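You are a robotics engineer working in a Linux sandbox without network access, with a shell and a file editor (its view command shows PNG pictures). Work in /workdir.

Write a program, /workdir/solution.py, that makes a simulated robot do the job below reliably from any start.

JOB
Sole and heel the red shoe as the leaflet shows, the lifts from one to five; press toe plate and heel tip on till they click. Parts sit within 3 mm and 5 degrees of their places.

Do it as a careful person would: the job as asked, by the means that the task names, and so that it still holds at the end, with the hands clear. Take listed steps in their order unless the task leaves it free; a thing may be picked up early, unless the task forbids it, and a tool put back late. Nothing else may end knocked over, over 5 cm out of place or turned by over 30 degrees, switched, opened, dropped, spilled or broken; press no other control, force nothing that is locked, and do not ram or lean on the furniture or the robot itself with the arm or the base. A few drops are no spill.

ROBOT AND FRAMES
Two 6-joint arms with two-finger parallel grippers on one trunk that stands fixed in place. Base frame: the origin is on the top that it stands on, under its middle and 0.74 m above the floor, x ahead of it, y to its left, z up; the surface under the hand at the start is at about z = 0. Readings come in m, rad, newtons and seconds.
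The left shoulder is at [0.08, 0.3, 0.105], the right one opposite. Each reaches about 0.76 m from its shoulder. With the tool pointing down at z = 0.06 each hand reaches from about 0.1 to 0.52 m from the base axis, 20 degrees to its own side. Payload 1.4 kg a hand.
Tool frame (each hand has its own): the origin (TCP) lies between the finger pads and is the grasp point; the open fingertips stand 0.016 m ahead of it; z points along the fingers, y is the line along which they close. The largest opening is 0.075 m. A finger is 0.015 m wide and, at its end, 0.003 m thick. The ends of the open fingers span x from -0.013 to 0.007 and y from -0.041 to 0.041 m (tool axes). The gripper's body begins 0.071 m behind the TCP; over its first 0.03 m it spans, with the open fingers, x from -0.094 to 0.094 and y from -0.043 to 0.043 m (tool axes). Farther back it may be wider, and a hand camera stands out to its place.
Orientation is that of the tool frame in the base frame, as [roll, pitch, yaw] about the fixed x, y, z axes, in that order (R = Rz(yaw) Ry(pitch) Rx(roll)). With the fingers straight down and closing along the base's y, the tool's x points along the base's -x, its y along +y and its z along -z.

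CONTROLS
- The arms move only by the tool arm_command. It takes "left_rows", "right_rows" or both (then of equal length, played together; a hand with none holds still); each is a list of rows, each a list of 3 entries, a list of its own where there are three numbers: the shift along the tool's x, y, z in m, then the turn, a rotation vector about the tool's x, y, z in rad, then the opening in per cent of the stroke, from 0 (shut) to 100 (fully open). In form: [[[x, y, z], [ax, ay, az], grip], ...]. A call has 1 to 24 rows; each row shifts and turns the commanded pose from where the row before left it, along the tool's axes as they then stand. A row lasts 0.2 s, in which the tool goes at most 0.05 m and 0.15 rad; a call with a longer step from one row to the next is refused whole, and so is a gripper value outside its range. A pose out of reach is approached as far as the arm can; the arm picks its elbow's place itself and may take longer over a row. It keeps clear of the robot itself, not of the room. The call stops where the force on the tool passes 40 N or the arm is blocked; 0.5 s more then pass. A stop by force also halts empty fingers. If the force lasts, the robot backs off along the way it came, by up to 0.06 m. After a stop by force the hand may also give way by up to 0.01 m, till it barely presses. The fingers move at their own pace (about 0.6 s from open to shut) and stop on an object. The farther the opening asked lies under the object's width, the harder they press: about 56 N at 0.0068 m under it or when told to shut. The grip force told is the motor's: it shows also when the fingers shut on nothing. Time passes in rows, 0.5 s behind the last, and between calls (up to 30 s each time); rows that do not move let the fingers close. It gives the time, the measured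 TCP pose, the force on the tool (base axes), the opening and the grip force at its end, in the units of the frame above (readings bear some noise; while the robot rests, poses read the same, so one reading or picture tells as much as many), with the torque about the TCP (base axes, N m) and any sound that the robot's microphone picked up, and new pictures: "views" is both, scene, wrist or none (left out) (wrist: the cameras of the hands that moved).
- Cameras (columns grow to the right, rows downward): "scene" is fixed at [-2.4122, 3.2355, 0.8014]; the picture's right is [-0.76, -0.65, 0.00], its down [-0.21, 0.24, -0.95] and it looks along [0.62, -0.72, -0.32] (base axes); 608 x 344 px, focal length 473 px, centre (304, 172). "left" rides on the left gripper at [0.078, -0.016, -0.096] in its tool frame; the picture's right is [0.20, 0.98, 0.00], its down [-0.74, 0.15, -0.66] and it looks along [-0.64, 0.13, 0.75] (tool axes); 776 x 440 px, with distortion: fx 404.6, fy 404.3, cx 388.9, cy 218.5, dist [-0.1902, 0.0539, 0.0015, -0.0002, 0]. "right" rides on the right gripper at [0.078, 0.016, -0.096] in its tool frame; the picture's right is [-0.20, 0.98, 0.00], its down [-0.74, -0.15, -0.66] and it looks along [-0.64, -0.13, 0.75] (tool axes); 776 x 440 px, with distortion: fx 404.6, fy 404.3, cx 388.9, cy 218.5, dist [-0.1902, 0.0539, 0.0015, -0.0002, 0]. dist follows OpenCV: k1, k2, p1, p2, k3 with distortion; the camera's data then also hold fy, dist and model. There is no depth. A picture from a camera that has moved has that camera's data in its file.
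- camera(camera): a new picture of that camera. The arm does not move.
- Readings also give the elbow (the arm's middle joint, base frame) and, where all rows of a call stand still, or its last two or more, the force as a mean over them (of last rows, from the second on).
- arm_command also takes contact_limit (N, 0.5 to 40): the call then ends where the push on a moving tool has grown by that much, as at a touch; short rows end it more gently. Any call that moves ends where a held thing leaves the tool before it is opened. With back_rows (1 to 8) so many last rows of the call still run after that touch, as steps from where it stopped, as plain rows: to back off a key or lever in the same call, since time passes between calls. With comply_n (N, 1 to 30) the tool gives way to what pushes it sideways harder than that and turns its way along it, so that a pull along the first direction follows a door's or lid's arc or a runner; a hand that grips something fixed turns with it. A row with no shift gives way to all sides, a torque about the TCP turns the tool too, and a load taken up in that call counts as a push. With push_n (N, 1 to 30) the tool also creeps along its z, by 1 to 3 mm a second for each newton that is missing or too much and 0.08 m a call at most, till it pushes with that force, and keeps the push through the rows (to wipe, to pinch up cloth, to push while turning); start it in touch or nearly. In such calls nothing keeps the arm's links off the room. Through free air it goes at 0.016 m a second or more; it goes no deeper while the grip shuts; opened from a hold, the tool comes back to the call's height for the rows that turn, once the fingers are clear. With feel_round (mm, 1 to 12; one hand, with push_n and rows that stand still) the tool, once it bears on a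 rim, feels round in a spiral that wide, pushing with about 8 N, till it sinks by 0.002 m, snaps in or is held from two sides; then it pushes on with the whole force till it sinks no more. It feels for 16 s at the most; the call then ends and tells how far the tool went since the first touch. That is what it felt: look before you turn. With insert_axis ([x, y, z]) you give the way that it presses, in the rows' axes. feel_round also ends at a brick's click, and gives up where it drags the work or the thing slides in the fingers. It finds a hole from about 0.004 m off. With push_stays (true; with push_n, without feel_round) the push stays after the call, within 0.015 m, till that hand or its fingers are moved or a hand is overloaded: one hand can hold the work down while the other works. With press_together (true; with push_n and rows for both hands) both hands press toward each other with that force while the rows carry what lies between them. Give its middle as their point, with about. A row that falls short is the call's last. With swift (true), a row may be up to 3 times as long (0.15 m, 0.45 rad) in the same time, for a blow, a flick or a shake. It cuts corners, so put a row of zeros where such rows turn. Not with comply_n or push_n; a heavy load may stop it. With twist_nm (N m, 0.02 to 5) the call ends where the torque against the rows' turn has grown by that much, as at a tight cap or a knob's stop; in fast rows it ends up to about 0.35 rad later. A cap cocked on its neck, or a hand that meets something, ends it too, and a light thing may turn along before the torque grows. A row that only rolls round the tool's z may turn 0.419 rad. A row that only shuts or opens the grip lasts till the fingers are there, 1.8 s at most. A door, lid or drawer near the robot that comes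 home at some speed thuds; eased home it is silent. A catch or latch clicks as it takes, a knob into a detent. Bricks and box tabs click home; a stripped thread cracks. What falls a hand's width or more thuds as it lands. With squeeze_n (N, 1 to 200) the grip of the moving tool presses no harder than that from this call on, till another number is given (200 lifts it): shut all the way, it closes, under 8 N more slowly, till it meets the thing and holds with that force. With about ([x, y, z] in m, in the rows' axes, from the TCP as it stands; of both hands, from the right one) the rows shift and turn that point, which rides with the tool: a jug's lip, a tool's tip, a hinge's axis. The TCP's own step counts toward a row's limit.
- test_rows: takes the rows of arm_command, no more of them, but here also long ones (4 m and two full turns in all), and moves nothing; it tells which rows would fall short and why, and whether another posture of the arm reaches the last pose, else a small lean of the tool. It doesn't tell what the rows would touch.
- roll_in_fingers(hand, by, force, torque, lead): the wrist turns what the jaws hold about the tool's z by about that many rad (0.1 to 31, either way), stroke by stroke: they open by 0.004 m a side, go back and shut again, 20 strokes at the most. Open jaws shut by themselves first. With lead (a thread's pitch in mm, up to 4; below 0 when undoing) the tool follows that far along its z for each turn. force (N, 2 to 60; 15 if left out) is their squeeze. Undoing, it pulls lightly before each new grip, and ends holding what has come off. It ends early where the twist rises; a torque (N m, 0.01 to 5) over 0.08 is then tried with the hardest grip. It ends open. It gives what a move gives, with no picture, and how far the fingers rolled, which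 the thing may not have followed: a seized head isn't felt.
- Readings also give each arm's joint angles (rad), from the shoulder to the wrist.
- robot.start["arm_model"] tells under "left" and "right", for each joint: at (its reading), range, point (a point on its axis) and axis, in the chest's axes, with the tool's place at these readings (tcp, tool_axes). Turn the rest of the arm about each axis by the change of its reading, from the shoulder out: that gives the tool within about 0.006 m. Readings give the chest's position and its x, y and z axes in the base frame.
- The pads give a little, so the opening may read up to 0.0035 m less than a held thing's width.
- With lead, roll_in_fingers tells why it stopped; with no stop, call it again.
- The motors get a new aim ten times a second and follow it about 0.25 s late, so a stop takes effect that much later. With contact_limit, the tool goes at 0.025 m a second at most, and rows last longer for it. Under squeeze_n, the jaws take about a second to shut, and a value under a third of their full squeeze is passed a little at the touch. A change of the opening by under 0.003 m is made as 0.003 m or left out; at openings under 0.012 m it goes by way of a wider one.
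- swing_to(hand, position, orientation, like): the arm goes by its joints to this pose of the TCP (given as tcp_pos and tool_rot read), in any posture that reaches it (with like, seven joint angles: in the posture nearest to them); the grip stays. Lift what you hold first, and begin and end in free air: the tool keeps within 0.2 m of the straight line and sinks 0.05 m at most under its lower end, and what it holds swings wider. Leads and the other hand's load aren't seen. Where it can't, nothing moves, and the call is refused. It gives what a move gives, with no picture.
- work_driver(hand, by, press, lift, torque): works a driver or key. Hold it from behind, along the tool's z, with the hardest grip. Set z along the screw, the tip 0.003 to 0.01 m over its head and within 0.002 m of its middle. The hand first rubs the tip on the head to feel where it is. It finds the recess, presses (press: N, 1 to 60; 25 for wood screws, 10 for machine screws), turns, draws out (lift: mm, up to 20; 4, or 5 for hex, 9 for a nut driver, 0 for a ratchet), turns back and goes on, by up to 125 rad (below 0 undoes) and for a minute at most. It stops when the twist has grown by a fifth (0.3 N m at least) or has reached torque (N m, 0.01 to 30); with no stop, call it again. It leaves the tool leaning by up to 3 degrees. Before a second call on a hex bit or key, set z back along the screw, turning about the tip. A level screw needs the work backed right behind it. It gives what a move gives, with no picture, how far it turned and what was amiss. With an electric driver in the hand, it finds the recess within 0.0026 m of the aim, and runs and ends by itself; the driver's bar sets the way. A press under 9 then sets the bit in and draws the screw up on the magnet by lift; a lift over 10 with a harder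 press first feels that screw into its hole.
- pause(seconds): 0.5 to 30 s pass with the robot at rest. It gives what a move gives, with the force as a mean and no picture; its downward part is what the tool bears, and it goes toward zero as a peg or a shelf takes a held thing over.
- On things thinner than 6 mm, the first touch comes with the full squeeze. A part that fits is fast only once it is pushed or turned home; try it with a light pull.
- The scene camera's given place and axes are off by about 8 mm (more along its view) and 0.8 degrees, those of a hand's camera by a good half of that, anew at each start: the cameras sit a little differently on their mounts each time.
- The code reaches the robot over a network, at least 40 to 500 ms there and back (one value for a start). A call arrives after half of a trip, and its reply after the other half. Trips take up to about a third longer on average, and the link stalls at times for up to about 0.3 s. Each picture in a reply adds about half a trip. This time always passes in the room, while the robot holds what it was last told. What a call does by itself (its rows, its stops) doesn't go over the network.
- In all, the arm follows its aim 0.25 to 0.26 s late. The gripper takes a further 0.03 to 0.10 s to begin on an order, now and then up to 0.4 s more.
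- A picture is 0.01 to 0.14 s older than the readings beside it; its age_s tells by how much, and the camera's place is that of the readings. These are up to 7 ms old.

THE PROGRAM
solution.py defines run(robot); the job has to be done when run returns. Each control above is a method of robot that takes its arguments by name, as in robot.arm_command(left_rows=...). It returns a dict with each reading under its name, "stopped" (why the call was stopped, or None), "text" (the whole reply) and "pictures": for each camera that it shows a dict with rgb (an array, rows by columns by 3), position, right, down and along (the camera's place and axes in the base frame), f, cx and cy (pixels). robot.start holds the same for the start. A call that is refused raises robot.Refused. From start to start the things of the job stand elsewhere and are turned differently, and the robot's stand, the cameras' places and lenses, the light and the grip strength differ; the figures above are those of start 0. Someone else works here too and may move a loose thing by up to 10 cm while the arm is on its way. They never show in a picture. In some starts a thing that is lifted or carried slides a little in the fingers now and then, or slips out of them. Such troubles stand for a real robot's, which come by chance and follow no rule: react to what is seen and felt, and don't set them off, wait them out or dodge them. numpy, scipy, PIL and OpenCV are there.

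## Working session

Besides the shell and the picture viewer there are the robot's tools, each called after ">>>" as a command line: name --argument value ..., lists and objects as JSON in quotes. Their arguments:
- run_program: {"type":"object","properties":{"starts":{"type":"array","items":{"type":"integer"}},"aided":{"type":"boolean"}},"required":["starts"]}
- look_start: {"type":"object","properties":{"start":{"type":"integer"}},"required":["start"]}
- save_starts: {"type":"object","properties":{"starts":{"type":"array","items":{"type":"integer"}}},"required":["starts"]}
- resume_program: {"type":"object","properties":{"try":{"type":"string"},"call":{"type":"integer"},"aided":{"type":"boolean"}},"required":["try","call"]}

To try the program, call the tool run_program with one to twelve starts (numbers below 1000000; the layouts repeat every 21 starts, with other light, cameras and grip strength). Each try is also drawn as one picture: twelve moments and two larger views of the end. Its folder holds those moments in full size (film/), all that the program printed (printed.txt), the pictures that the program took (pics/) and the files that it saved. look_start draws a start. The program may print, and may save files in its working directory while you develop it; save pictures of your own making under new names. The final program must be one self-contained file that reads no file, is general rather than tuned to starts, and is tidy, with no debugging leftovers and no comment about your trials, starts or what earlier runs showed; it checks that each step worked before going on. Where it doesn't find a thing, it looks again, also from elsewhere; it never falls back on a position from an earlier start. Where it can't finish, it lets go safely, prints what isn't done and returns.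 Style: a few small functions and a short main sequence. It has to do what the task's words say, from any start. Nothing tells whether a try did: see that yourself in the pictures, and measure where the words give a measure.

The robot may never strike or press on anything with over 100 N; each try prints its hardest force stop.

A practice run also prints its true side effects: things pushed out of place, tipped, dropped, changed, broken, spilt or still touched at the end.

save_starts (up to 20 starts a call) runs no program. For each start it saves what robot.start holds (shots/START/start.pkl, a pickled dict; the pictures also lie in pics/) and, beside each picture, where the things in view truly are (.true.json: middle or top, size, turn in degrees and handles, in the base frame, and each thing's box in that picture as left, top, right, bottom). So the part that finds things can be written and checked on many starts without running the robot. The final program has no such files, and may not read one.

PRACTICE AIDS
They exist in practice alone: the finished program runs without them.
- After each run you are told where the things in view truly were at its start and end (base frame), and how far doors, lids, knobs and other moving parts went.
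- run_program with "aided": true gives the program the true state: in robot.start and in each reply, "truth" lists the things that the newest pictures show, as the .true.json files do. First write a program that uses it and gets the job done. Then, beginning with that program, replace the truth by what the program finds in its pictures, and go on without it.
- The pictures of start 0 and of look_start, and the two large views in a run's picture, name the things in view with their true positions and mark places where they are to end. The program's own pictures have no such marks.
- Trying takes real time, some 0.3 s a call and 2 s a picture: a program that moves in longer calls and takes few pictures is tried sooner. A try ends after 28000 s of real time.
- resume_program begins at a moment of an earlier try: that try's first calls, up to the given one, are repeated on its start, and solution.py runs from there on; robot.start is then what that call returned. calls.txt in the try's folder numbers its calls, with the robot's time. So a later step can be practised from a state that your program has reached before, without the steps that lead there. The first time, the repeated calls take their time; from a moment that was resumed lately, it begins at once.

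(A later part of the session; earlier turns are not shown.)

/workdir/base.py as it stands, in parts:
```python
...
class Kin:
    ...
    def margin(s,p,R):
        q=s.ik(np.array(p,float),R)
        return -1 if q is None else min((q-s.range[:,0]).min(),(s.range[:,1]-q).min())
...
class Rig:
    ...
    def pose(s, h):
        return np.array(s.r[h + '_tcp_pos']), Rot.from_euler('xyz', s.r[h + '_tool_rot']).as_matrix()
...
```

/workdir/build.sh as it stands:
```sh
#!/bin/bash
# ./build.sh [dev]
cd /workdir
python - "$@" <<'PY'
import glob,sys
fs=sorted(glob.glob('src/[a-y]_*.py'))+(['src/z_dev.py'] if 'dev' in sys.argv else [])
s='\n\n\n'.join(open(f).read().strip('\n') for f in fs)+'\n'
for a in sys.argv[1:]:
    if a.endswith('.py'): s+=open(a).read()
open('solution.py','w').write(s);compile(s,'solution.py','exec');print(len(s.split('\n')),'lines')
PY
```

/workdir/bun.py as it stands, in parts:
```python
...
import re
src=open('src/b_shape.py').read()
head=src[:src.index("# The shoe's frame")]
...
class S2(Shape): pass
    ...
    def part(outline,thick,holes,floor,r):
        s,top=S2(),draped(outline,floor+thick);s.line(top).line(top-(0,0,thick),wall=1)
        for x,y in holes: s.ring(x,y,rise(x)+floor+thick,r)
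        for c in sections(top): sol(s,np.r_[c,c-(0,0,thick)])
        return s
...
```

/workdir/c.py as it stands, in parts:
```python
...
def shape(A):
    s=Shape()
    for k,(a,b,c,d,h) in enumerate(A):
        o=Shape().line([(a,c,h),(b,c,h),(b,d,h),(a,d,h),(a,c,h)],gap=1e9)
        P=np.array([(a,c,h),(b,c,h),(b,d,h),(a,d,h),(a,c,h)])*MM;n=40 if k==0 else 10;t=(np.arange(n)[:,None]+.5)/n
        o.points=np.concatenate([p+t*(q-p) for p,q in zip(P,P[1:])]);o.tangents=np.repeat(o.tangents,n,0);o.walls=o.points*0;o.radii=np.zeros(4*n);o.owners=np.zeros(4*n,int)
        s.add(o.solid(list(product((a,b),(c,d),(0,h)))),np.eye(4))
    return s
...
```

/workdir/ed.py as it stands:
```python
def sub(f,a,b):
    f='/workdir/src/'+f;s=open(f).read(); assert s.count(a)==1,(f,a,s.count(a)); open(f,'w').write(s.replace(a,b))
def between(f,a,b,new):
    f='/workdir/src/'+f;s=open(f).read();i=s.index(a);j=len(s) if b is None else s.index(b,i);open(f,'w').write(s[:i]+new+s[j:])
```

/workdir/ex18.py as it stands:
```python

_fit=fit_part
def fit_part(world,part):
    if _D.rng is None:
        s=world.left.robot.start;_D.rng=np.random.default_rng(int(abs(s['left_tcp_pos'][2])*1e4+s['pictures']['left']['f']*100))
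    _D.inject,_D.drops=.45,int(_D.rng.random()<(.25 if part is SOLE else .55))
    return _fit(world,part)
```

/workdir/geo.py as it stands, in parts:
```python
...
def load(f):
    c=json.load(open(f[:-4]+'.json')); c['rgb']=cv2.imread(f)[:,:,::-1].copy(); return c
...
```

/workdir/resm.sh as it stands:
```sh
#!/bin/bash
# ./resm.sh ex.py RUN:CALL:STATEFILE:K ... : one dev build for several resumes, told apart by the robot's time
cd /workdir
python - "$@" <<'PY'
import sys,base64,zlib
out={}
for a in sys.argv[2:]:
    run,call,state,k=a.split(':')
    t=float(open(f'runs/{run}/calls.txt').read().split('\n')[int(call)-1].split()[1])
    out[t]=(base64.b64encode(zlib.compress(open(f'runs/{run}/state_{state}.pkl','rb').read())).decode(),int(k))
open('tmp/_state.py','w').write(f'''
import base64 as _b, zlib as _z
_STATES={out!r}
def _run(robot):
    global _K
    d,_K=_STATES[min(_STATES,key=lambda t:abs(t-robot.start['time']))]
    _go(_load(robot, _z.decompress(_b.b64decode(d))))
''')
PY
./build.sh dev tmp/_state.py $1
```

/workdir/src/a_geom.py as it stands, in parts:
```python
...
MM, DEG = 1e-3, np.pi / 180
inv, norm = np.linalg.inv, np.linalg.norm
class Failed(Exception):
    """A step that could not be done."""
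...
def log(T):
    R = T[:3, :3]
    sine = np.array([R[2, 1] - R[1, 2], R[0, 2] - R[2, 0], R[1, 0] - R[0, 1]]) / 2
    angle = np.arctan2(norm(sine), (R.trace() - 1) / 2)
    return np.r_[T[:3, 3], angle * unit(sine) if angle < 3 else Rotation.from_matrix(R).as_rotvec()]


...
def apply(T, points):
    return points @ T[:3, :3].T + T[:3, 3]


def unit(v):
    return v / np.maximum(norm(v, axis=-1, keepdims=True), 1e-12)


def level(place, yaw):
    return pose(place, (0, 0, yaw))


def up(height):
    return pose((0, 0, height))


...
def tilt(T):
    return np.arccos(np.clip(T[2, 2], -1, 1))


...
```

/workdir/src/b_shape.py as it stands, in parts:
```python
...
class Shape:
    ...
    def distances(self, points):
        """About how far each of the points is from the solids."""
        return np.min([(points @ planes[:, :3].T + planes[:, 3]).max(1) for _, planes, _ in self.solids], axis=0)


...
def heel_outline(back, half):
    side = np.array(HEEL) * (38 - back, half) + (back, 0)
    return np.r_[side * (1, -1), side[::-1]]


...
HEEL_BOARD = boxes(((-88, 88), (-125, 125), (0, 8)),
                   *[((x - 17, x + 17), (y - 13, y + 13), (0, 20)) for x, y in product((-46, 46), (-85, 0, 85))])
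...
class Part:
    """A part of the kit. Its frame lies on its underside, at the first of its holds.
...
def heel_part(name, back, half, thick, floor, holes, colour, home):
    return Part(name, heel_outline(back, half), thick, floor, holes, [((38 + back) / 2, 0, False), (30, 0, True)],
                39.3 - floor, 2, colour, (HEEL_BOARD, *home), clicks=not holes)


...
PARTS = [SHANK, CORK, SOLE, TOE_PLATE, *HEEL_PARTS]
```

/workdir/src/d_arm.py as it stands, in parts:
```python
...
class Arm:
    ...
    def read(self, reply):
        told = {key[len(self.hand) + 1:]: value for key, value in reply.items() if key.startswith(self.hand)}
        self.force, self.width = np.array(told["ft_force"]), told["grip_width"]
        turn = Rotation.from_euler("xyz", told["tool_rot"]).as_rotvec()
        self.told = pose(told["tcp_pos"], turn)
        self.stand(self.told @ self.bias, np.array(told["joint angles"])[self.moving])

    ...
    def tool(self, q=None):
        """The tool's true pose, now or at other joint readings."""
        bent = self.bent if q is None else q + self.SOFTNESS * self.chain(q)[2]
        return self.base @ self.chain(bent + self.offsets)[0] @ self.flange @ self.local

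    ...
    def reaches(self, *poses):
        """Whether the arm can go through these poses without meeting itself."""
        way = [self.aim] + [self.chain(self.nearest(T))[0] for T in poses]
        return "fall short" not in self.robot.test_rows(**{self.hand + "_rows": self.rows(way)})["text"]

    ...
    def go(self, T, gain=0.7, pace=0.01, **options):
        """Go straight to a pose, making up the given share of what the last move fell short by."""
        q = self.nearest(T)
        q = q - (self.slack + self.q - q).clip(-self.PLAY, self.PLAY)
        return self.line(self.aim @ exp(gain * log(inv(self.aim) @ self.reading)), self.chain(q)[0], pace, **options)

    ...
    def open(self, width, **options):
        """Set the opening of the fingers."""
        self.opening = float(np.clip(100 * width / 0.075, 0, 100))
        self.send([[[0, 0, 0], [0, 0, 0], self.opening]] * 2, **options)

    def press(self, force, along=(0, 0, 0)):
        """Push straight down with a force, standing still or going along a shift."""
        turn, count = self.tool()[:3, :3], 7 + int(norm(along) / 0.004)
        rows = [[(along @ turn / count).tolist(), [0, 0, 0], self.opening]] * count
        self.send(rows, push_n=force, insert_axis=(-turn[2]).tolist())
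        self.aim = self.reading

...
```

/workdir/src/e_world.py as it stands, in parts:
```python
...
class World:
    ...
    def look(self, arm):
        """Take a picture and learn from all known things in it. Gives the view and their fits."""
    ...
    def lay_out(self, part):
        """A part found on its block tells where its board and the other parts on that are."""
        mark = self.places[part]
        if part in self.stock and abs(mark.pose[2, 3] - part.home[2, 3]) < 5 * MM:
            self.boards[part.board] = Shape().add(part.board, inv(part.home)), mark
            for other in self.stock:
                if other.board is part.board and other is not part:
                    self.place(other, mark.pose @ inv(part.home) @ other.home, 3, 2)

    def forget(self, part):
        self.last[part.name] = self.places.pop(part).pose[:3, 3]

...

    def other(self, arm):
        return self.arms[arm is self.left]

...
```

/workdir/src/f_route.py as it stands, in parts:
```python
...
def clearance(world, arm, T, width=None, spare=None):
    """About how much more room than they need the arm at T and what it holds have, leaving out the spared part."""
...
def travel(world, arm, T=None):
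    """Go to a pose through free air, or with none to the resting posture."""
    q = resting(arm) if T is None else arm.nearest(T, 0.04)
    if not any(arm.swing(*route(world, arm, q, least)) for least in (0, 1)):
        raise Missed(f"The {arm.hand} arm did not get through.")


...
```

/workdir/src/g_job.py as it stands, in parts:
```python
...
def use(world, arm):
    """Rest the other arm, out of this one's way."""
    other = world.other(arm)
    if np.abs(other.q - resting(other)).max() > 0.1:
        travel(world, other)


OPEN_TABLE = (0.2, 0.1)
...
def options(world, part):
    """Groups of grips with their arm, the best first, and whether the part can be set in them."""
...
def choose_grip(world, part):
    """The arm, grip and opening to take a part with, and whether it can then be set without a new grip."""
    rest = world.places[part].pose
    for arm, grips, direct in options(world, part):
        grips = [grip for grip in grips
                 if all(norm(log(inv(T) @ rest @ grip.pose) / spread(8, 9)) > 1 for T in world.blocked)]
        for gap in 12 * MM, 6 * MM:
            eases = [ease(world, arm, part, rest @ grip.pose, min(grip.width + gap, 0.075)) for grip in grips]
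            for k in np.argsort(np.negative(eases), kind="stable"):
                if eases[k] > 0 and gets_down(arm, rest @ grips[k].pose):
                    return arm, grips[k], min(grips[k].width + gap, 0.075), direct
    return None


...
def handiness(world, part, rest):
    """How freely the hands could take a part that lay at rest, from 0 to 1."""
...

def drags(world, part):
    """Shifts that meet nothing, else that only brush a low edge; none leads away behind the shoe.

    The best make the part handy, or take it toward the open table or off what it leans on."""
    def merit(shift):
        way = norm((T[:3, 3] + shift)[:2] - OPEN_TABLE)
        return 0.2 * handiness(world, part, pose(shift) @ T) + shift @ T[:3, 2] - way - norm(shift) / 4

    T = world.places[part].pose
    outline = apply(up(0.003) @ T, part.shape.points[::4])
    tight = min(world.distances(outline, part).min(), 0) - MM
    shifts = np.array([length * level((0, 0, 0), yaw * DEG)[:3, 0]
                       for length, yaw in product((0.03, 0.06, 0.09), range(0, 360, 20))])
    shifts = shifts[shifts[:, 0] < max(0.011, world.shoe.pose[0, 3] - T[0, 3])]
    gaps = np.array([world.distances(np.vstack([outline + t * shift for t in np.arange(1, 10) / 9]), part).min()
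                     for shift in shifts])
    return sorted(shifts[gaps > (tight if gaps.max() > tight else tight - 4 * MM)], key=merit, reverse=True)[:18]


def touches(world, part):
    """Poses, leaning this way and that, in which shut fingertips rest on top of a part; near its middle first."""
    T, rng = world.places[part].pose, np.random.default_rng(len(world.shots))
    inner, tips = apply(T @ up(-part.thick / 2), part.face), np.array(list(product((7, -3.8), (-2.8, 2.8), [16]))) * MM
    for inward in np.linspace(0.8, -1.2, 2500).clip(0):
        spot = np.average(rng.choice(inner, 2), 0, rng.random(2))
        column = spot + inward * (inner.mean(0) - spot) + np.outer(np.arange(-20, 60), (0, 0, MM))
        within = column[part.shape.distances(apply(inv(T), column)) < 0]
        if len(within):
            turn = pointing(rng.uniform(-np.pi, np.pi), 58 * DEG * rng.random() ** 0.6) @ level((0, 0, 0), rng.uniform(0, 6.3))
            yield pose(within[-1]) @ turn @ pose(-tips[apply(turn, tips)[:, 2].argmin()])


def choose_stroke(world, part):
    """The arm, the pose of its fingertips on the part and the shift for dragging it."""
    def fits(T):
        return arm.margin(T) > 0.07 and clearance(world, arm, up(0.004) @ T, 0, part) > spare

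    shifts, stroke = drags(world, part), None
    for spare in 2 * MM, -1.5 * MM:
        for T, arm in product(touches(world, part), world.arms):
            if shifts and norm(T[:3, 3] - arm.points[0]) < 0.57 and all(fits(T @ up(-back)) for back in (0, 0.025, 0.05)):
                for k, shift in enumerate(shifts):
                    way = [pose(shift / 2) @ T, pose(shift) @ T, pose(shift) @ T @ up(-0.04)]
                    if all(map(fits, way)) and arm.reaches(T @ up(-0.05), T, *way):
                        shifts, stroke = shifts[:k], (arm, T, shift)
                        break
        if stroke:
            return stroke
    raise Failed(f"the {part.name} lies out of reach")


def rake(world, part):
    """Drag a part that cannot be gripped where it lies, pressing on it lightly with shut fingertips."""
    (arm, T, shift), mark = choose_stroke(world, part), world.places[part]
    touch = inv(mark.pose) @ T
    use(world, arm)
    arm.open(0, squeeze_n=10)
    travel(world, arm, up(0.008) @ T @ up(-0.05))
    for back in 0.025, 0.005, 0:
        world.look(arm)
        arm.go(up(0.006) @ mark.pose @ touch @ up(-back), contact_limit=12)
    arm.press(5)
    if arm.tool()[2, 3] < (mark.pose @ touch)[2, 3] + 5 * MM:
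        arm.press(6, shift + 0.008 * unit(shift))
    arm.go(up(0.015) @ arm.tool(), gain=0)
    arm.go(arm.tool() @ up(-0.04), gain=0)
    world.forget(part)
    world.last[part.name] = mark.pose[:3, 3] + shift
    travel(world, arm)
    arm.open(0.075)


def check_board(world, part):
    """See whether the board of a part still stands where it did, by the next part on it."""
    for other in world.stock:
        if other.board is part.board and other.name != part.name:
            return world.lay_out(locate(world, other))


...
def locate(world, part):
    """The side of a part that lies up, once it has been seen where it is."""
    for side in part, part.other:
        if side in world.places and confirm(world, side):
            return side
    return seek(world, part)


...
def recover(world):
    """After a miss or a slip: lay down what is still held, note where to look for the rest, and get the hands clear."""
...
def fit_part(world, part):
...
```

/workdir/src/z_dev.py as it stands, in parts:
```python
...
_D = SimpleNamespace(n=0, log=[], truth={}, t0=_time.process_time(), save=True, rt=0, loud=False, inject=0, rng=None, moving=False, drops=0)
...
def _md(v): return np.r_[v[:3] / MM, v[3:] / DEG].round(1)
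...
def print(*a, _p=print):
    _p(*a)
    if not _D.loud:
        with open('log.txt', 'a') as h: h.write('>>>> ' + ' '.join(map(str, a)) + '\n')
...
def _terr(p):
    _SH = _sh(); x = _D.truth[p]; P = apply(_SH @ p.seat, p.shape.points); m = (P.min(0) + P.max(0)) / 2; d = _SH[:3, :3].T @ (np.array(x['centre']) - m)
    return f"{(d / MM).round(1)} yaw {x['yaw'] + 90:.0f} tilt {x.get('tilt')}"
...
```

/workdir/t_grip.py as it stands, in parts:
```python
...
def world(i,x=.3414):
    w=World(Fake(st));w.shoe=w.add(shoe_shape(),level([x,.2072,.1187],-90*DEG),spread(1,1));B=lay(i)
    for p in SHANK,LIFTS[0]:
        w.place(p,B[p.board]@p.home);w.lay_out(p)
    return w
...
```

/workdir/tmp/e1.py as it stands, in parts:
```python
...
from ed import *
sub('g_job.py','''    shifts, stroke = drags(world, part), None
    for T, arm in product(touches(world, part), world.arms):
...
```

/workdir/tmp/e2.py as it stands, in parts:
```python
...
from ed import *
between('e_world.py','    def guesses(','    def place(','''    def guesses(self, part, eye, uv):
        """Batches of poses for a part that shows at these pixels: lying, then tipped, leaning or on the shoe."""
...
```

```bash
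cd /workdir; cp -r src old_src10; python - <<'P'
from ed import *
sub('b_shape.py','''    return Part(name, heel_outline(back, half), thick, floor, holes, [((38 + back) / 2, 0, False), (30, 0, True)],
                39.3 - floor, 2, colour, (HEEL_BOARD, *home), clicks=not holes)''','''    holds = [((38 + back) / 2, 0, False), (30, 0, True), (17, 0, True)]
    return Part(name, heel_outline(back, half), thick, floor, holes, holds, 39.3 - floor, 2, colour, (HEEL_BOARD, *home),
                clicks=not holes)''')
sub('e_world.py','part.home[2, 3]) < 5 * MM','part.home[2, 3]) < 6 * MM')
sub('e_world.py','''    def other(self, arm):''','''    def board_gaps(self, part, T):
        """About how far each edge point of a part at T is from the boards."""
        gaps = [shape.distances(apply(inv(mark.pose) @ T, part.shape.points)) for shape, mark in self.boards.values()]
        return np.min([np.ones(len(part.shape.points)), *gaps], axis=0)

    def rest(self, part):
        """The pose of a part, raised a little where it seems to sink into the table or a board."""
        def sunk(T):
            return -np.minimum(apply(T, part.shape.points)[:, 2], self.board_gaps(part, T)).clip(max=0).sum()

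        return min((up(height * MM) @ self.places[part].pose for height in range(9)), key=sunk)

    def other(self, arm):''')
sub('g_job.py','''    rest = world.places[part].pose
    for arm, grips, direct in options(world, part):''','''    rest = world.rest(part)
    for arm, grips, direct in options(world, part):''')
between('g_job.py','def drags(','def touches(','''def drags(world, part):
    """Shifts that meet nothing, else that only brush a low edge; short ones by a board, and none away behind the shoe.

    The best make the part handy, or take it toward the open table or off what it leans on."""
    def merit(shift):
        way = norm((T[:3, 3] + shift)[:2] - OPEN_TABLE)
        return 0.2 * handiness(world, part, pose(shift) @ T) + shift @ T[:3, 2] - way - norm(shift) / 4

    T = world.rest(part)
    outline = apply(up(0.003) @ T, part.shape.points[::4])
    tight = min(world.distances(outline, part).min(), 0) - MM
    lengths = (0.03, 0.06, 0.09) if world.board_gaps(part, T).min() > 3 * MM else (0.03,)
    shifts = np.array([length * level((0, 0, 0), yaw * DEG)[:3, 0] for length, yaw in product(lengths, range(0, 360, 20))])
    shifts = shifts[shifts[:, 0] < max(0.011, world.shoe.pose[0, 3] - T[0, 3])]
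    gaps = np.array([world.distances(np.vstack([outline + t * shift for t in np.arange(1, 10) / 9]), part).min()
                     for shift in shifts])
    return sorted(shifts[gaps > (tight if gaps.max() > tight else tight - 4 * MM)], key=merit, reverse=True)[:18]


''')
sub('g_job.py','T, rng = world.places[part].pose, np.random','T, rng = world.rest(part), np.random')
between('g_job.py','def choose_stroke(','def check_board(','''def choose_stroke(world, part):
    """The arm, the first pose of its fingertips and the shift for dragging a part."""
    def fits(T):
        return arm.margin(T) > 0.07 and clearance(world, arm, up(0.004) @ T, 0, part) > spare

    def behind(T, way):
        """Rubber does not follow fingertips that press on it, so they come down behind it."""
        far = ((apply(T, np.array([0, 0, 0.016])) - outline) @ way).max() + 0.012
        return pose(-far * way - (0, 0, part.thick)) @ T

    shifts, outline, stroke = drags(world, part), apply(world.rest(part), part.shape.points), None
    for spare in 2 * MM, -1.5 * MM:
        for T, arm in product(touches(world, part), world.arms):
            if shifts and norm(T[:3, 3] - arm.points[0]) < 0.57 and all(fits(T @ up(-back)) for back in (0, 0.025, 0.05)):
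                for k, shift in enumerate(shifts):
                    start = behind(T, unit(shift)) if part.black else T
                    end = pose(shift) @ start
                    way = [start @ up(-0.05), start, pose(shift / 2) @ start, end, end @ up(-0.04)]
                    if all(map(fits, way[::-1])) and arm.reaches(*way):
                        shifts, stroke = shifts[:k], (arm, start, shift)
                        break
        if stroke:
            return stroke
    raise Failed(f"the {part.name} lies out of reach")


def rake(world, part):
    """Drag a part that cannot be gripped where it lies, pressing lightly with shut fingertips."""
    (arm, T, shift), mark = choose_stroke(world, part), world.places[part]
    touch = inv(mark.pose) @ T
    use(world, arm)
    arm.open(0, squeeze_n=10)
    travel(world, arm, up(0.008) @ T @ up(-0.05))
    for back in 0.025, 0.005, 0:
        world.look(arm)
        arm.go(up(0.006) @ mark.pose @ touch @ up(-back), contact_limit=12)
    arm.press(5)
    if arm.tool()[2, 3] < (mark.pose @ touch)[2, 3] + 5 * MM:
        arm.press(6, shift + 0.008 * unit(shift))
    clear = up(0.012) @ arm.tool()
    for back in 0, 0, 0.04:
        arm.go(clear @ up(-back), gain=1)
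    world.forget(part)
    world.last[part.name] = mark.pose[:3, 3] + shift
    travel(world, arm)
    arm.open(0.075)


''')
P
./build.sh dev; python tmp/t105.py 2>&1 | sed -n '/----/q;$p;/Grip\|None/p' | cut -c1-200 | head; grep -a -n "INJECT\|pick \|set_down\|insert " runs/056_start107/log.txt | tail -8; ls runs/056_start107 | grep -a "^state_\(6[0-9][0-9]\|7[0-9][0-9]\)_"; sed -n '569,571p' runs/056_start105/calls.txt
```

```text
1890 lines
(<<run_path>.Arm object at 0x7fa53c72b750>, Grip(pose=array([[ 0.97, -0.  , -0.26,  0.02],
474:[600 739s] pick right lift 5  
483:[617 756s] set_down right
497:[633 784s] pick left lift 5  
503:[646 796s] insert lift 5
531:[674 825s] pick right heel tip  
540:[691 840s] set_down right
854:[1135 1833s] pick left heel tip  
862:[1150 1850s] insert heel tip
state_600_pick.pkl
state_633_pick.pkl
state_646_insert.pkl
state_670_fit_part.pkl
state_674_pick.pkl
569 869.2 s test_rows
570 873.5 s arm_command
571 874.6 s arm_command
```

```bash
cd /workdir; python - <<'P'
from ed import *
sub('e_world.py','if part in self.stock and abs(mark.pose[2, 3] - part.home[2, 3]) < 6 * MM:','if part in self.stock and abs(mark.pose[2, 3] - part.home[2, 3]) < 6 * MM and tilt(mark.pose) < 12 * DEG:')
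P
cat > ex20.py <<'P'

def _go(world):
    _D.loud=False;_D.save=True;_D.world=world;r=world.left.robot
    for a in world.arms:
        a.read(r.start);a.aim=a.reading;a.limits[0]=-1.45,1.45;a.held=None
    part=PARTS[_K]
    world.places.pop(part,None);world.stock=[p for p in world.stock if p is not part]
    world.last[part.name]=np.array([.2,.12,0]) if _K==9 else np.array([.43,-.15,.02])
    recover(world)
    try:
        for k in range(3*(_K==9)):
            side=locate(world,part);print('AT',_md(log(world.places[side].pose)),_D.truth.get(part,{}).get('centre'),bool(choose_grip(world,side)))
            global OPEN_TABLE; OPEN_TABLE=[(.24,.2),(.16,.05),(.2,.14)][k]
            _h=globals()['handiness'];globals()['handiness']=lambda *a:0
            rake(world,side);globals()['handiness']=_h
        OPEN_TABLE=(.2,.1)
        fit_part(world,part);print('DONE',_terr(part) if part in _D.truth else '')
    except Failed as e: print('FAILED',e)
P
sed -n '704,707p' runs/056_start107/calls.txt; ./resm.sh ex20.py 056_start105:570:550_pick:6 056_start107:704:674_pick:9
```

```text
704 857.2 s camera
705 865.0 s arm_command
706 869.4 s arm_command
707 869.5 s camera
1915 lines
```

>>> resume_program --try "056_start105" --call 570 --aided true

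```text
start 105: the program ran to its end; ended at 981 s after 73 calls; force stops 0; side effects: none; picture: runs/057_start105/film.png
truly, at the start (base frame, m): leather sole middle [0.345, 0.419, 0.04], turned -74.0 degrees; heel lift middle [0.423, -0.196, 0.023], turned -99.0 degrees; heel lift middle [0.52, -0.119, 0.023], turned -99.0 degrees; heel lift middle [0.436, -0.107, 0.023], turned -99.0 degrees; rubber heel tip middle [0.506, -0.212, 0.023], turned -99.0 degrees; leaflet middle [0.577, 0.304, 0.133], turned -87.0 degrees; parts board middle [0.289, 0.402, 0.027], turned -74.0 degrees; parts board middle [0.429, -0.155, 0.01], turned -99.0 degrees
truly, at the end (base frame, m): leather sole middle [0.339, 0.115, 0.139], turned -90.0 degrees; heel lift middle [0.341, 0.199, 0.127], turned -90.0 degrees; heel lift middle [0.341, 0.198, 0.133], turned -90.0 degrees; heel lift middle [0.341, 0.198, 0.139], turned -90.0 degrees; heel lift middle [0.338, -0.185, 0.023], turned -99.0 degrees; heel lift middle [0.436, -0.109, 0.023], turned -98.0 degrees; rubber heel tip middle [0.506, -0.212, 0.023], turned -99.0 degrees; parts board middle [0.289, 0.402, 0.027], turned -74.0 degrees; leaflet middle [0.577, 0.304, 0.133], turned -87.0 degrees; parts board middle [0.429, -0.155, 0.01], turned -99.0 degrees
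DONE [ 0.3 -0.4  0.2] yaw 0 tilt 0
cpu 26
```

```bash
cd /workdir; tail -n 22 solution.py | cut -c1-120 | head -5; ls runs | tail -3
```

```text
def _run(robot):
    global _K
    d,_K=_STATES[min(_STATES,key=lambda t:abs(t-robot.start['time']))]
    _go(_load(robot, _z.decompress(_b.b64decode(d))))

056_start107
056_start108
057_start105
```

>>> resume_program --try "056_start107" --call 704 --aided true

```text
start 107: the program ran to its end; ended at 1087 s after 151 calls; force stops 0; side effects: none; picture: runs/058_start107/film.png
truly, at the start (base frame, m): leather sole middle [0.393, 0.405, 0.04], turned -102.0 degrees; heel lift middle [0.44, -0.192, 0.023], turned -98.0 degrees; heel lift middle [0.368, -0.09, 0.023], turned -98.0 degrees; heel lift middle [0.536, -0.113, 0.023], turned -98.0 degrees; heel lift middle [0.355, -0.183, 0.023], turned -98.0 degrees; heel lift middle [0.452, -0.103, 0.023], turned -98.0 degrees; rubber heel tip middle [0.524, -0.206, 0.023], turned -98.0 degrees; parts board middle [0.335, 0.418, 0.027], turned -102.0 degrees; parts board middle [0.445, -0.151, 0.01], turned -98.0 degrees; leaflet middle [0.612, 0.226, 0.133], turned -89.0 degrees
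truly, at the end (base frame, m): leather sole middle [0.339, 0.115, 0.139], turned -90.0 degrees; heel lift middle [0.341, 0.2, 0.127], turned -90.0 degrees; heel lift middle [0.341, 0.199, 0.133], turned -90.0 degrees; heel lift middle [0.341, 0.199, 0.139], turned -90.0 degrees; heel lift middle [0.341, 0.198, 0.145], turned -90.0 degrees; heel lift middle [0.341, 0.197, 0.151], turned -90.0 degrees; rubber heel tip middle [0.341, 0.196, 0.158], turned -90.0 degrees; parts board middle [0.335, 0.418, 0.027], turned -102.0 degrees; leaflet middle [0.612, 0.226, 0.133], turned -89.0 degrees; parts board middle [0.445, -0.151, 0.01], turned -98.0 degrees
AT [197.9 119.2  -2.4   0.1   0.1 -99.9] [0.205, 0.127, 0.003] True
AT [207.1 185.7  -3.6  -0.    0.  -73.4] [0.215, 0.193, 0.003] True
AT [183.3 117.9  -2.4   0.    0.1 -68.7] [0.191, 0.126, 0.003] True
DONE [ 0.6 -0.4  0.7] yaw 0 tilt 0
cpu 67
```

```bash
cd /workdir; ./build.sh dev ex18.py; cat > moved.py <<'P'
import pickle,sys,glob,numpy as np
for d in sorted(glob.glob(f'runs/{sys.argv[1]}_start*')):
    L=pickle.load(open(d+'/log.pkl','rb')); first=[]; worst={}
    for i,(n,kw,r) in enumerate(L):
        for x in r.get('truth') or []:
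            if x['name'] in('parts board','leaflet'):
                c=np.array(x['centre']); k=next((k for k,(nm,f) in enumerate(first) if nm==x['name'] and np.linalg.norm(f-c)<.2),None)
                if k is None: first.append((x['name'],c)); continue
                m=round(float(np.linalg.norm(first[k][1]-c))*1e3)
                if m>worst.get(k,(2,))[0]: worst[k]=(m,x['name'],i)
    print(d[5:],len(L),'calls; moved',list(worst.values()))
P
python moved.py 056
```

```text
1897 lines
056_start102 923 calls; moved []
056_start103 691 calls; moved []
056_start105 913 calls; moved [(110, 'parts board', 853)]
056_start106 755 calls; moved []
056_start107 1184 calls; moved []
056_start108 787 calls; moved []
```

>>> run_program --starts '[109,110,111,112,113,114,115,116]' --aided true

```text
start 109: the program ran to its end; ended at 1118 s after 754 calls; force stops 0; side effects: none; picture: runs/059_start109/film.png
truly, at the start (base frame, m): cork filler middle [0.255, 0.349, 0.022], turned -99.0 degrees; leather sole middle [0.37, 0.385, 0.04], turned -99.0 degrees; heel lift middle [0.362, -0.167, 0.023], turned -91.0 degrees; heel lift middle [0.279, -0.073, 0.023], turned -91.0 degrees; heel lift middle [0.449, -0.078, 0.023], turned -91.0 degrees; heel lift middle [0.276, -0.166, 0.023], turned -91.0 degrees; heel lift middle [0.364, -0.077, 0.023], turned -91.0 degrees; rubber heel tip middle [0.446, -0.171, 0.023], turned -91.0 degrees; parts board middle [0.311, 0.394, 0.027], turned -99.0 degrees; parts board middle [0.362, -0.125, 0.01], turned -91.0 degrees; leaflet middle [0.621, 0.104, 0.133], turned -92.0 degrees
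truly, at the end (base frame, m): leather sole middle [0.339, 0.115, 0.139], turned -90.0 degrees; heel lift middle [0.341, 0.2, 0.127], turned -90.0 degrees; heel lift middle [0.341, 0.199, 0.133], turned -90.0 degrees; heel lift middle [0.341, 0.199, 0.139], turned -90.0 degrees; heel lift middle [0.341, 0.198, 0.145], turned -90.0 degrees; heel lift middle [0.341, 0.197, 0.151], turned -90.0 degrees; toe plate middle [0.336, 0.014, 0.16], turned -90.0 degrees; rubber heel tip middle [0.341, 0.196, 0.158], turned -90.0 degrees; parts board middle [0.311, 0.394, 0.027], turned -99.0 degrees; parts board middle [0.362, -0.125, 0.01], turned -91.0 degrees
The toe plate slipped from the fingers.
Something is in the hand's way at the toe plate.
The lift 1 is not where it was.
The lift 2 is not where it was.
The lift 4 slipped from the fingers.
cpu 242

start 110: the program ran to its end; ended at 1437 s after 982 calls; force stops 0; side effects: none; picture: runs/059_start110/film.png
truly, at the start (base frame, m): cork filler middle [0.235, 0.298, 0.022], turned -88.0 degrees; leather sole middle [0.341, 0.355, 0.04], turned -88.0 degrees; heel lift middle [0.23, -0.149, 0.023], turned -96.0 degrees; heel lift middle [0.156, -0.049, 0.023], turned -96.0 degrees; heel lift middle [0.324, -0.069, 0.023], turned -96.0 degrees; heel lift middle [0.145, -0.142, 0.023], turned -96.0 degrees; heel lift middle [0.24, -0.06, 0.023], turned -96.0 degrees; leaflet middle [0.547, 0.242, 0.133], turned -89.0 degrees; parts board middle [0.283, 0.353, 0.027], turned -88.0 degrees; parts board middle [0.235, -0.108, 0.01], turned -96.0 degrees
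truly, at the end (base frame, m): leather sole middle [0.339, 0.115, 0.139], turned -90.0 degrees; heel lift middle [0.341, 0.2, 0.127], turned -90.0 degrees; heel lift middle [0.341, 0.199, 0.133], turned -90.0 degrees; heel lift middle [0.341, 0.198, 0.139], turned -90.0 degrees; heel lift middle [0.341, 0.198, 0.145], turned -90.0 degrees; heel lift middle [0.341, 0.196, 0.151], turned -92.0 degrees; toe plate middle [0.336, 0.014, 0.16], turned -90.0 degrees; rubber heel tip middle [0.341, 0.196, 0.158], turned -89.0 degrees; parts board middle [0.283, 0.346, 0.027], turned -87.0 degrees; parts board middle [0.235, -0.108, 0.01], turned -96.0 degrees; leaflet middle [0.547, 0.242, 0.133], turned -89.0 degrees
The lift 1 slipped from the fingers.
The lift 3 slipped from the fingers.
The lift 5 slipped from the fingers.
The heel tip slipped from the fingers.
cpu 318

start 111: the program ran to its end; ended at 1469 s after 1160 calls; force stops 0; side effects: none; picture: runs/059_start111/film.png
truly, at the start (base frame, m): leather sole middle [0.346, 0.394, 0.04], turned -75.0 degrees; heel lift middle [0.278, -0.15, 0.023], turned -73.0 degrees; heel lift middle [0.169, -0.088, 0.023], turned -73.0 degrees; heel lift middle [0.332, -0.038, 0.023], turned -73.0 degrees; heel lift middle [0.197, -0.177, 0.023], turned -73.0 degrees; heel lift middle [0.251, -0.064, 0.023], turned -73.0 degrees; rubber heel tip middle [0.36, -0.127, 0.023], turned -73.0 degrees; parts board middle [0.289, 0.378, 0.027], turned -75.0 degrees; leaflet middle [0.571, 0.149, 0.133], turned -94.0 degrees; parts board middle [0.265, -0.11, 0.01], turned -73.0 degrees
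truly, at the end (base frame, m): leather sole middle [0.339, 0.115, 0.139], turned -90.0 degrees; heel lift middle [0.341, 0.2, 0.127], turned -90.0 degrees; heel lift middle [0.341, 0.199, 0.133], turned -90.0 degrees; heel lift middle [0.341, 0.198, 0.139], turned -90.0 degrees; heel lift middle [0.341, 0.198, 0.145], turned -90.0 degrees; heel lift middle [0.341, 0.197, 0.151], turned -90.0 degrees; toe plate middle [0.336, 0.014, 0.16], turned -90.0 degrees; rubber heel tip middle [0.341, 0.196, 0.158], turned -88.0 degrees; parts board middle [0.289, 0.378, 0.027], turned -75.0 degrees; parts board middle [0.265, -0.11, 0.01], turned -73.0 degrees; leaflet middle [0.577, 0.156, 0.133], turned -93.0 degrees
The cork filler slipped from the fingers.
Something is in the hand's way at the cork filler.
Something is in the hand's way at the cork filler.
Something is in the hand's way at the cork filler.
Something is in the hand's way at the cork filler.
Something is in the hand's way at the cork filler.
The lift 1 slipped from the fingers.
The lift 2 slipped from the fingers.
The lift 3 slipped from the fingers.
The lift 4 slipped from the fingers.
The lift 5 is not where it was.
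cpu 404

start 112: the program ran to its end; ended at 1102 s after 243 calls; force stops 0; side effects: none; picture: runs/059_start112/film.png
truly, at the start (base frame, m): leather sole middle [0.372, 0.407, 0.04], turned -93.0 degrees; leaflet middle [0.562, 0.273, 0.133], turned -89.0 degrees; parts board middle [0.313, 0.41, 0.027], turned -93.0 degrees; parts board middle [0.21, -0.084, 0.01], turned -84.0 degrees
truly, at the end (base frame, m): leather sole middle [0.372, 0.407, 0.04], turned -93.0 degrees; parts board middle [0.313, 0.41, 0.027], turned -93.0 degrees; parts board middle [0.21, -0.084, 0.01], turned -84.0 degrees; leaflet middle [0.562, 0.273, 0.133], turned -89.0 degrees
The shank slipped from the fingers.
Stopped: the shank is not to be seen. Not done: shank, cork filler, sole, toe plate, lift 1, lift 2, lift 3, lift 4, lift 5, heel tip.
cpu 748

start 113: the program ran to its end; ended at 1843 s after 965 calls; force stops 0; side effects: none; picture: runs/059_start113/film.png
truly, at the start (base frame, m): shank middle [0.316, 0.48, 0.039], turned -95.0 degrees; cork filler middle [0.308, 0.374, 0.022], turned -95.0 degrees; leather sole middle [0.42, 0.419, 0.04], turned -95.0 degrees; heel lift middle [0.36, -0.153, 0.023], turned -78.0 degrees; heel lift middle [0.425, -0.047, 0.023], turned -78.0 degrees; rubber heel tip middle [0.444, -0.139, 0.023], turned -78.0 degrees; parts board middle [0.361, 0.424, 0.027], turned -95.0 degrees; leaflet middle [0.61, 0.225, 0.133], turned -88.0 degrees; parts board middle [0.351, -0.112, 0.01], turned -78.0 degrees
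truly, at the end (base frame, m): leather sole middle [0.339, 0.115, 0.139], turned -90.0 degrees; heel lift middle [0.341, 0.199, 0.127], turned -90.0 degrees; heel lift middle [0.341, 0.198, 0.133], turned -90.0 degrees; heel lift middle [0.341, 0.198, 0.139], turned -90.0 degrees; heel lift middle [0.341, 0.197, 0.145], turned -90.0 degrees; heel lift middle [0.341, 0.197, 0.151], turned -89.0 degrees; toe plate middle [0.336, 0.014, 0.16], turned -90.0 degrees; rubber heel tip middle [0.341, 0.196, 0.158], turned -90.0 degrees; parts board middle [0.361, 0.424, 0.027], turned -95.0 degrees; parts board middle [0.337, -0.124, 0.01], turned -78.0 degrees; leaflet middle [0.61, 0.225, 0.133], turned -88.0 degrees
The lift 1 slipped from the fingers.
The lift 1 is not where it was.
The lift 1 is not where it was.
The lift 2 is not where it was.
The lift 2 is not where it was.
The lift 2 slipped from the fingers.
The lift 3 slipped from the fingers.
cpu 461

start 114: the program ran to its end; ended at 1288 s after 535 calls; force stops 0; side effects: none; picture: runs/059_start114/film.png
truly, at the start (base frame, m): shank middle [0.328, 0.467, 0.039], turned -95.0 degrees; cork filler middle [0.319, 0.361, 0.022], turned -95.0 degrees; leather sole middle [0.432, 0.405, 0.04], turned -95.0 degrees; heel lift middle [0.368, -0.203, 0.023], turned -75.0 degrees; heel lift middle [0.262, -0.137, 0.023], turned -75.0 degrees; heel lift middle [0.426, -0.093, 0.023], turned -75.0 degrees; heel lift middle [0.344, -0.116, 0.023], turned -75.0 degrees; rubber heel tip middle [0.451, -0.184, 0.023], turned -75.0 degrees; parts board middle [0.373, 0.41, 0.027], turned -95.0 degrees; parts board middle [0.357, -0.163, 0.01], turned -75.0 degrees; leaflet middle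 [0.62, 0.254, 0.133], turned -90.0 degrees
truly, at the end (base frame, m): shank middle [0.275, 0.201, 0.012], turned -4.0 degrees; cork filler middle [0.319, 0.361, 0.022], turned -95.0 degrees; leather sole middle [0.432, 0.405, 0.04], turned -95.0 degrees; heel lift middle [0.368, -0.203, 0.023], turned -75.0 degrees; heel lift middle [0.426, -0.093, 0.023], turned -75.0 degrees; heel lift middle [0.286, -0.227, 0.023], turned -75.0 degrees; heel lift middle [0.344, -0.116, 0.023], turned -75.0 degrees; toe plate middle [0.313, 0.301, 0.022], turned -95.0 degrees; rubber heel tip middle [0.451, -0.184, 0.023], turned -75.0 degrees; parts board middle [0.373, 0.41, 0.027], turned -95.0 degrees; parts board middle [0.357, -0.163, 0.01], turned -75.0 degrees; leaflet middle [0.62, 0.254, 0.133], turned -90.0 degrees
The shank slipped from the fingers.
The shank is not where it was.
The shank is not where it was.
The shank is not where it was.
The shank is not where it was.
The shank is not where it was.
The shank is not where it was.
The shank is not where it was.
The shank is not where it was.
The shank is not where it was.
The shank is not where it was.
The shank is not where it was.
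The shank is not where it was.
The shank is not where it was.
The shank is not where it was.
The shank is not where it was.
The shank is not where it was.
The shank is not where it was.
The shank is not where it was.
Stopped: the shank could not be set. Not done: shank, cork filler, sole, toe plate, lift 1, lift 2, lift 3, lift 4, lift 5, heel tip.
cpu 669

start 115: the program ran to its end; ended at 1451 s after 965 calls; force stops 1, the hardest at 50 N; side effects: none; picture: runs/059_start115/film.png
truly, at the start (base frame, m): leather sole middle [0.33, 0.358, 0.04], turned -89.0 degrees; parts board middle [0.271, 0.358, 0.027], turned -89.0 degrees; leaflet middle [0.563, 0.151, 0.133], turned -89.0 degrees; parts board middle [0.242, -0.161, 0.01], turned -98.0 degrees
truly, at the end (base frame, m): leather sole middle [0.289, 0.115, 0.139], turned -90.0 degrees; heel lift middle [0.291, 0.199, 0.127], turned -90.0 degrees; heel lift middle [0.291, 0.198, 0.133], turned -90.0 degrees; heel lift middle [0.291, 0.198, 0.139], turned -90.0 degrees; heel lift middle [0.291, 0.197, 0.145], turned -90.0 degrees; heel lift middle [0.291, 0.197, 0.151], turned -90.0 degrees; toe plate middle [0.286, 0.014, 0.16], turned -90.0 degrees; rubber heel tip middle [0.291, 0.196, 0.158], turned -90.0 degrees; parts board middle [0.275, 0.35, 0.027], turned -82.0 degrees; parts board middle [0.242, -0.163, 0.01], turned -97.0 degrees; leaflet middle [0.563, 0.151, 0.133], turned -89.0 degrees
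The toe plate slipped from the fingers.
Something is in the hand's way at the toe plate.
The toe plate is not where it was.
Something is in the hand's way at the toe plate.
Something is in the hand's way at the toe plate.
The lift 1 slipped from the fingers.
The lift 1 is not where it was.
The lift 3 slipped from the fingers.
The heel tip slipped from the fingers.
cpu 357

start 116: the program ran to its end; ended at 1006 s after 640 calls; force stops 0; side effects: none; picture: runs/059_start116/film.png
truly, at the start (base frame, m): cork filler middle [0.286, 0.353, 0.022], turned -82.0 degrees; leather sole middle [0.385, 0.421, 0.04], turned -82.0 degrees; heel lift middle [0.234, -0.179, 0.023], turned -101.0 degrees; heel lift middle [0.168, -0.073, 0.023], turned -101.0 degrees; heel lift middle [0.335, -0.107, 0.023], turned -101.0 degrees; heel lift middle [0.15, -0.165, 0.023], turned -101.0 degrees; heel lift middle [0.251, -0.092, 0.023], turned -101.0 degrees; toe plate middle [0.294, 0.293, 0.022], turned -82.0 degrees; rubber heel tip middle [0.317, -0.199, 0.023], turned -101.0 degrees; parts board middle [0.326, 0.413, 0.027], turned -82.0 degrees; leaflet middle [0.609, 0.173, 0.133], turned -90.0 degrees; parts board middle [0.242, -0.139, 0.01], turned -101.0 degrees
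truly, at the end (base frame, m): leather sole middle [0.339, 0.115, 0.139], turned -90.0 degrees; heel lift middle [0.341, 0.2, 0.127], turned -90.0 degrees; heel lift middle [0.341, 0.199, 0.133], turned -90.0 degrees; heel lift middle [0.341, 0.198, 0.139], turned -90.0 degrees; heel lift middle [0.341, 0.198, 0.145], turned -90.0 degrees; heel lift middle [0.341, 0.197, 0.151], turned -90.0 degrees; toe plate middle [0.336, 0.014, 0.16], turned -90.0 degrees; rubber heel tip middle [0.341, 0.196, 0.158], turned -89.0 degrees; parts board middle [0.326, 0.413, 0.027], turned -82.0 degrees; parts board middle [0.242, -0.139, 0.01], turned -101.0 degrees; leaflet middle [0.609, 0.173, 0.133], turned -90.0 degrees
The lift 1 slipped from the fingers.
The lift 2 slipped from the fingers.
The lift 4 slipped from the fingers.
The heel tip slipped from the fingers.
cpu 173
```

```bash
cd /workdir; python moved.py 059; for s in 112 114; do echo == $s; awk -F'[][ ]' '/^>>>>/ || $2>=44' runs/059_start$s/log.txt | grep -av "choose_\|advance\|\] seek\|\] confirm" | sed 's/<<run_path.*/ok/; s/loc .*//' | cut -c1-150 | head -$([ $s = 112 ] && echo 24 || echo 44); done; python - <<'P'
import pickle,numpy as np
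for s in 112,114:
    L=pickle.load(open(f'/workdir/runs/059_start{s}/log.pkl','rb')); last=None
    for i,(n,kw,r) in enumerate(L):
        d=[(x['centre'],x.get('yaw'),x.get('tilt')) for x in r.get('truth') or [] if x['name']=='shank']
        if d and d!=last and i>40: print(s,i,n,d); last=d
P
```

```text
059_start109 755 calls; moved []
059_start110 983 calls; moved [(9, 'parts board', 883)]
059_start111 1161 calls; moved [(9, 'leaflet', 103)]
059_start112 244 calls; moved []
059_start113 966 calls; moved [(19, 'parts board', 266)]
059_start114 536 calls; moved []
059_start115 966 calls; moved [(22, 'parts board', 275)]
059_start116 641 calls; moved []
== 112
[46 66s]   look l shank:0.82/0.8/1.0 sole:0.85/0.8/0.6 
[48 67s]   look l shank:0.84/0.8/1.0 sole:0.83/0.7/0.6 
[51 70s]   look l sole:0.80/0.7/0.6 
[51 70s] insert shank
[51 70s] INJECT shank 17 18
>>>> The shank slipped from the fingers.
[52 76s] recover
[56 84s]   look l shoe:0.67/0.7/0.9 lift3:0.80/0.7/1.3 lift5:0.88/0.9/0.7 heelt:0.96/0.9/0.7 corkf:0.75/0.5/1.2 sole:0.74/0.6/1.1 toepl:0.84/0.8/1.3 
[58 101s]   look l shoe:0.71/0.6/1.2 lift2:0.91/0.8/1.3 lift5:0.80/0.6/1.3 sole:0.84/0.7/0.4 toepl:0.86/0.8/0.6 
[60 117s]   look l shoe:0.72/0.6/1.5 lift3:0.83/0.8/1.3 lift5:0.85/0.7/0.4 sole:0.85/0.8/1.0 
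[62 131s]   look l shoe:0.69/0.5/1.0 lift1:0.82/0.8/1.0 lift2:0.98/1.0/0.2 lift3:0.84/0.8/1.3 lift5:0.87/0.8/1.2 heelt:0.94/0.9/1.0 corkf:0.70/0.6/0.8
[64 148s]   look l shoe:0.74/0.6/1.5 lift1:0.79/0.7/1.3 lift3:0.86/0.8/1.2 lift4:0.79/0.6/0.9 lift5:0.88/0.8/0.7 
[66 165s]   look l lift2:0.87/0.8/1.3 lift3:0.81/0.8/1.3 lift4:0.84/0.7/1.3 corkf:0.66/0.6/0.8 sole:0.82/0.7/0.3 toepl:0.74/0.6/1.2 
[68 182s]   look l shoe:0.68/0.6/0.5 lift3:0.81/0.7/0.9 corkf:0.71/0.6/1.2 sole:0.88/0.8/0.8 toepl:0.81/0.7/1.2 
[71 202s]   look r lift3:0.83/0.7/1.2 lift5:0.92/0.9/0.8 heelt:0.95/0.9/1.0 
[73 220s]   look r shoe:0.77/0.6/0.5 
[75 222s]   look r shoe:0.78/0.6/0.5 
[75 222s]    confirm -> None
[78 229s]   look l shoe:0.73/0.6/0.6 corkf:0.64/0.5/1.3 sole:0.85/0.8/1.1 toepl:0.73/0.7/1.2 
[81 250s]   look r lift1:0.91/0.9/1.3 lift2:0.92/0.8/1.2 lift3:0.89/0.7/1.1 lift5:0.80/0.6/1.1 heelt:0.96/0.9/1.0 
[84 269s]   look l corkf:0.64/0.5/1.2 sole:0.89/0.8/1.0 toepl:0.74/0.7/1.2 
[87 286s]   look r lift1:0.90/0.8/1.2 lift2:0.96/0.9/1.2 lift3:0.87/0.8/1.4 lift4:0.96/0.9/0.5 lift5:0.79/0.7/1.3 heelt:0.97/1.0/0.5 
[90 304s]   look l corkf:0.84/0.7/0.4 sole:0.82/0.7/1.1 
[92 319s]   look l sole:0.90/0.8/0.7 
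== 114
[45 71s]   look l  
[47 75s]   look l shoe:0.83/0.8/0.6 lift2:0.86/0.8/1.1 lift5:0.67/0.6/1.4 
[49 80s]   look l  
[51 84s]   look l shank:0.82/0.6/1.1 
[51 84s]    confirm -> ok
[51 84s]   FOUND shank 1 [340.3 476.4  29.3  -0.   -0.3 -95.2] truth [0.328, 0.467, 0.039] 0
[52 84s]   grip left tilt 15 [  0.   0.   0.   0.   0. 180.] (np.float64(0.028), False) at [340.3 476.4  29.3  -0.   -0.3 -95.2]
[52 84s] pick left shank  
[55 88s]   look l shank:0.81/0.7/0.8 sole:0.62/0.6/0.4 
[57 90s]   look l shank:0.85/0.8/1.1 sole:0.54/0.3/0.5 
[60 93s]   look l shank:0.80/0.7/1.1 sole:0.52/0.3/0.4 
[62 94s]   look l shank:0.84/0.8/1.1 
[65 97s]   held 0.84/0.8 moved [-0.  -0.  -0.1  0.   0.2  0.3] w 0.0148
[65 97s]   look l sole:0.54/0.4/0.4 
[65 97s] set_down left
[86 97s]   berth [200.   79.9   2.  -19.   11.  118.8]
[89 111s]   held 0.63/0.8 moved [ 0.3 -0.   0.1 -0.2 -0.2 -0.1] w 0.0148
[89 111s]   look l shoe:0.65/0.6/0.4 
[91 115s]    !! stopped in row 6 (left hand): the force on the tool changed by as much as w []
[91 115s] let_go left
[95 119s]   look l shank:0.83/0.6/0.8 
[97 121s]   look l shoe:0.65/0.6/0.2 shank:0.69/0.7/1.4 
[97 121s]    confirm -> ok
[98 121s]   grip left tilt 28 [  0.   0.   0.   0.   0. 180.] (np.float64(0.028), True) at [201.2  77.    2.1 -22.3  13.2 118.4]
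[98 121s] pick left shank  
[101 125s]   look l shank:0.91/0.9/0.9 
[103 128s]   look l shank:0.90/0.8/0.9 
[106 130s]   look l shank:0.82/0.8/0.9 
[108 131s]   look l shank:0.79/0.7/0.9 
[111 134s]   held 0.79/0.6 moved [ 0.3  0.1 -0.1 -0.  -0.2  0.1] w 0.0148
[111 134s]   look l  
[111 134s] insert shank
[112 140s] INJECT shank 1 4
[113 143s]    !! None ['heard: thud']
>>>> The shank slipped from the fingers.
[113 143s] recover
[117 150s]   look l shoe:0.68/0.5/0.9 lift3:0.78/0.6/1.1 corkf:0.63/0.5/1.4 sole:0.66/0.4/0.7 toepl:0.83/0.7/1.3 
[119 168s]   look l shoe:0.66/0.5/0.7 corkf:0.58/0.5/0.7 sole:0.66/0.6/0.6 toepl:0.86/0.8/1.2 
[121 185s]   look l shoe:0.67/0.5/1.4 
[123 201s]   look l shoe:0.79/0.6/0.6 lift2:0.85/0.8/1.0 lift5:0.72/0.6/1.4 corkf:0.64/0.6/1.1 sole:0.67/0.5/0.9 toepl:0.76/0.6/1.3 
[125 218s]   look l shoe:0.68/0.5/0.4 lift3:0.77/0.6/1.1 corkf:0.59/0.5/1.4 sole:0.72/0.6/0.6 toepl:0.83/0.7/0.9 shank:0.62/0.5/0.8 
[125 218s]    confirm -> ok
[126 218s]   look l shoe:0.67/0.5/0.4 lift3:0.76/0.6/1.1 corkf:0.58/0.5/1.4 sole:0.71/0.3/0.6 toepl:0.82/0.7/0.9 shank:0.64/0.5/0.8 
[128 239s]   look l shoe:0.69/0.5/0.5 corkf:0.52/0.4/0.7 toepl:0.89/0.9/1.1 
112 41 camera [([0.266, 0.465, 0.039], -93.0, 0)]
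112 50 arm_command [([0.266, 0.464, 0.058], -93.0, 0)]
112 52 arm_command [([0.425, 0.186, 0.007], -80.0, 23)]
114 41 camera [([0.328, 0.467, 0.039], -95.0, 0)]
114 63 arm_command [([0.327, 0.467, 0.039], -95.0, 0)]
114 64 arm_command [([0.327, 0.467, 0.057], -95.0, 0)]
114 86 test_rows [([0.327, 0.467, 0.058], -95.0, 0)]
114 87 arm_command [([0.175, 0.145, 0.212], 135.0, 7)]
114 88 arm_command [([0.18, 0.093, 0.049], 120.0, 18)]
114 90 arm_command [([0.183, 0.088, 0.015], 120.0, 19)]
114 91 arm_command [([0.183, 0.088, 0.008], 120.0, 21)]
114 92 arm_command [([0.183, 0.088, 0.007], 120.0, 23)]
114 109 arm_command [([0.184, 0.089, 0.007], 120.0, 23)]
114 110 arm_command [([0.184, 0.088, 0.023], 120.0, 23)]
114 112 arm_command [([0.309, 0.172, 0.209], -92.0, 23)]
114 113 arm_command [([0.275, 0.201, 0.012], -4.0, 14)]
```

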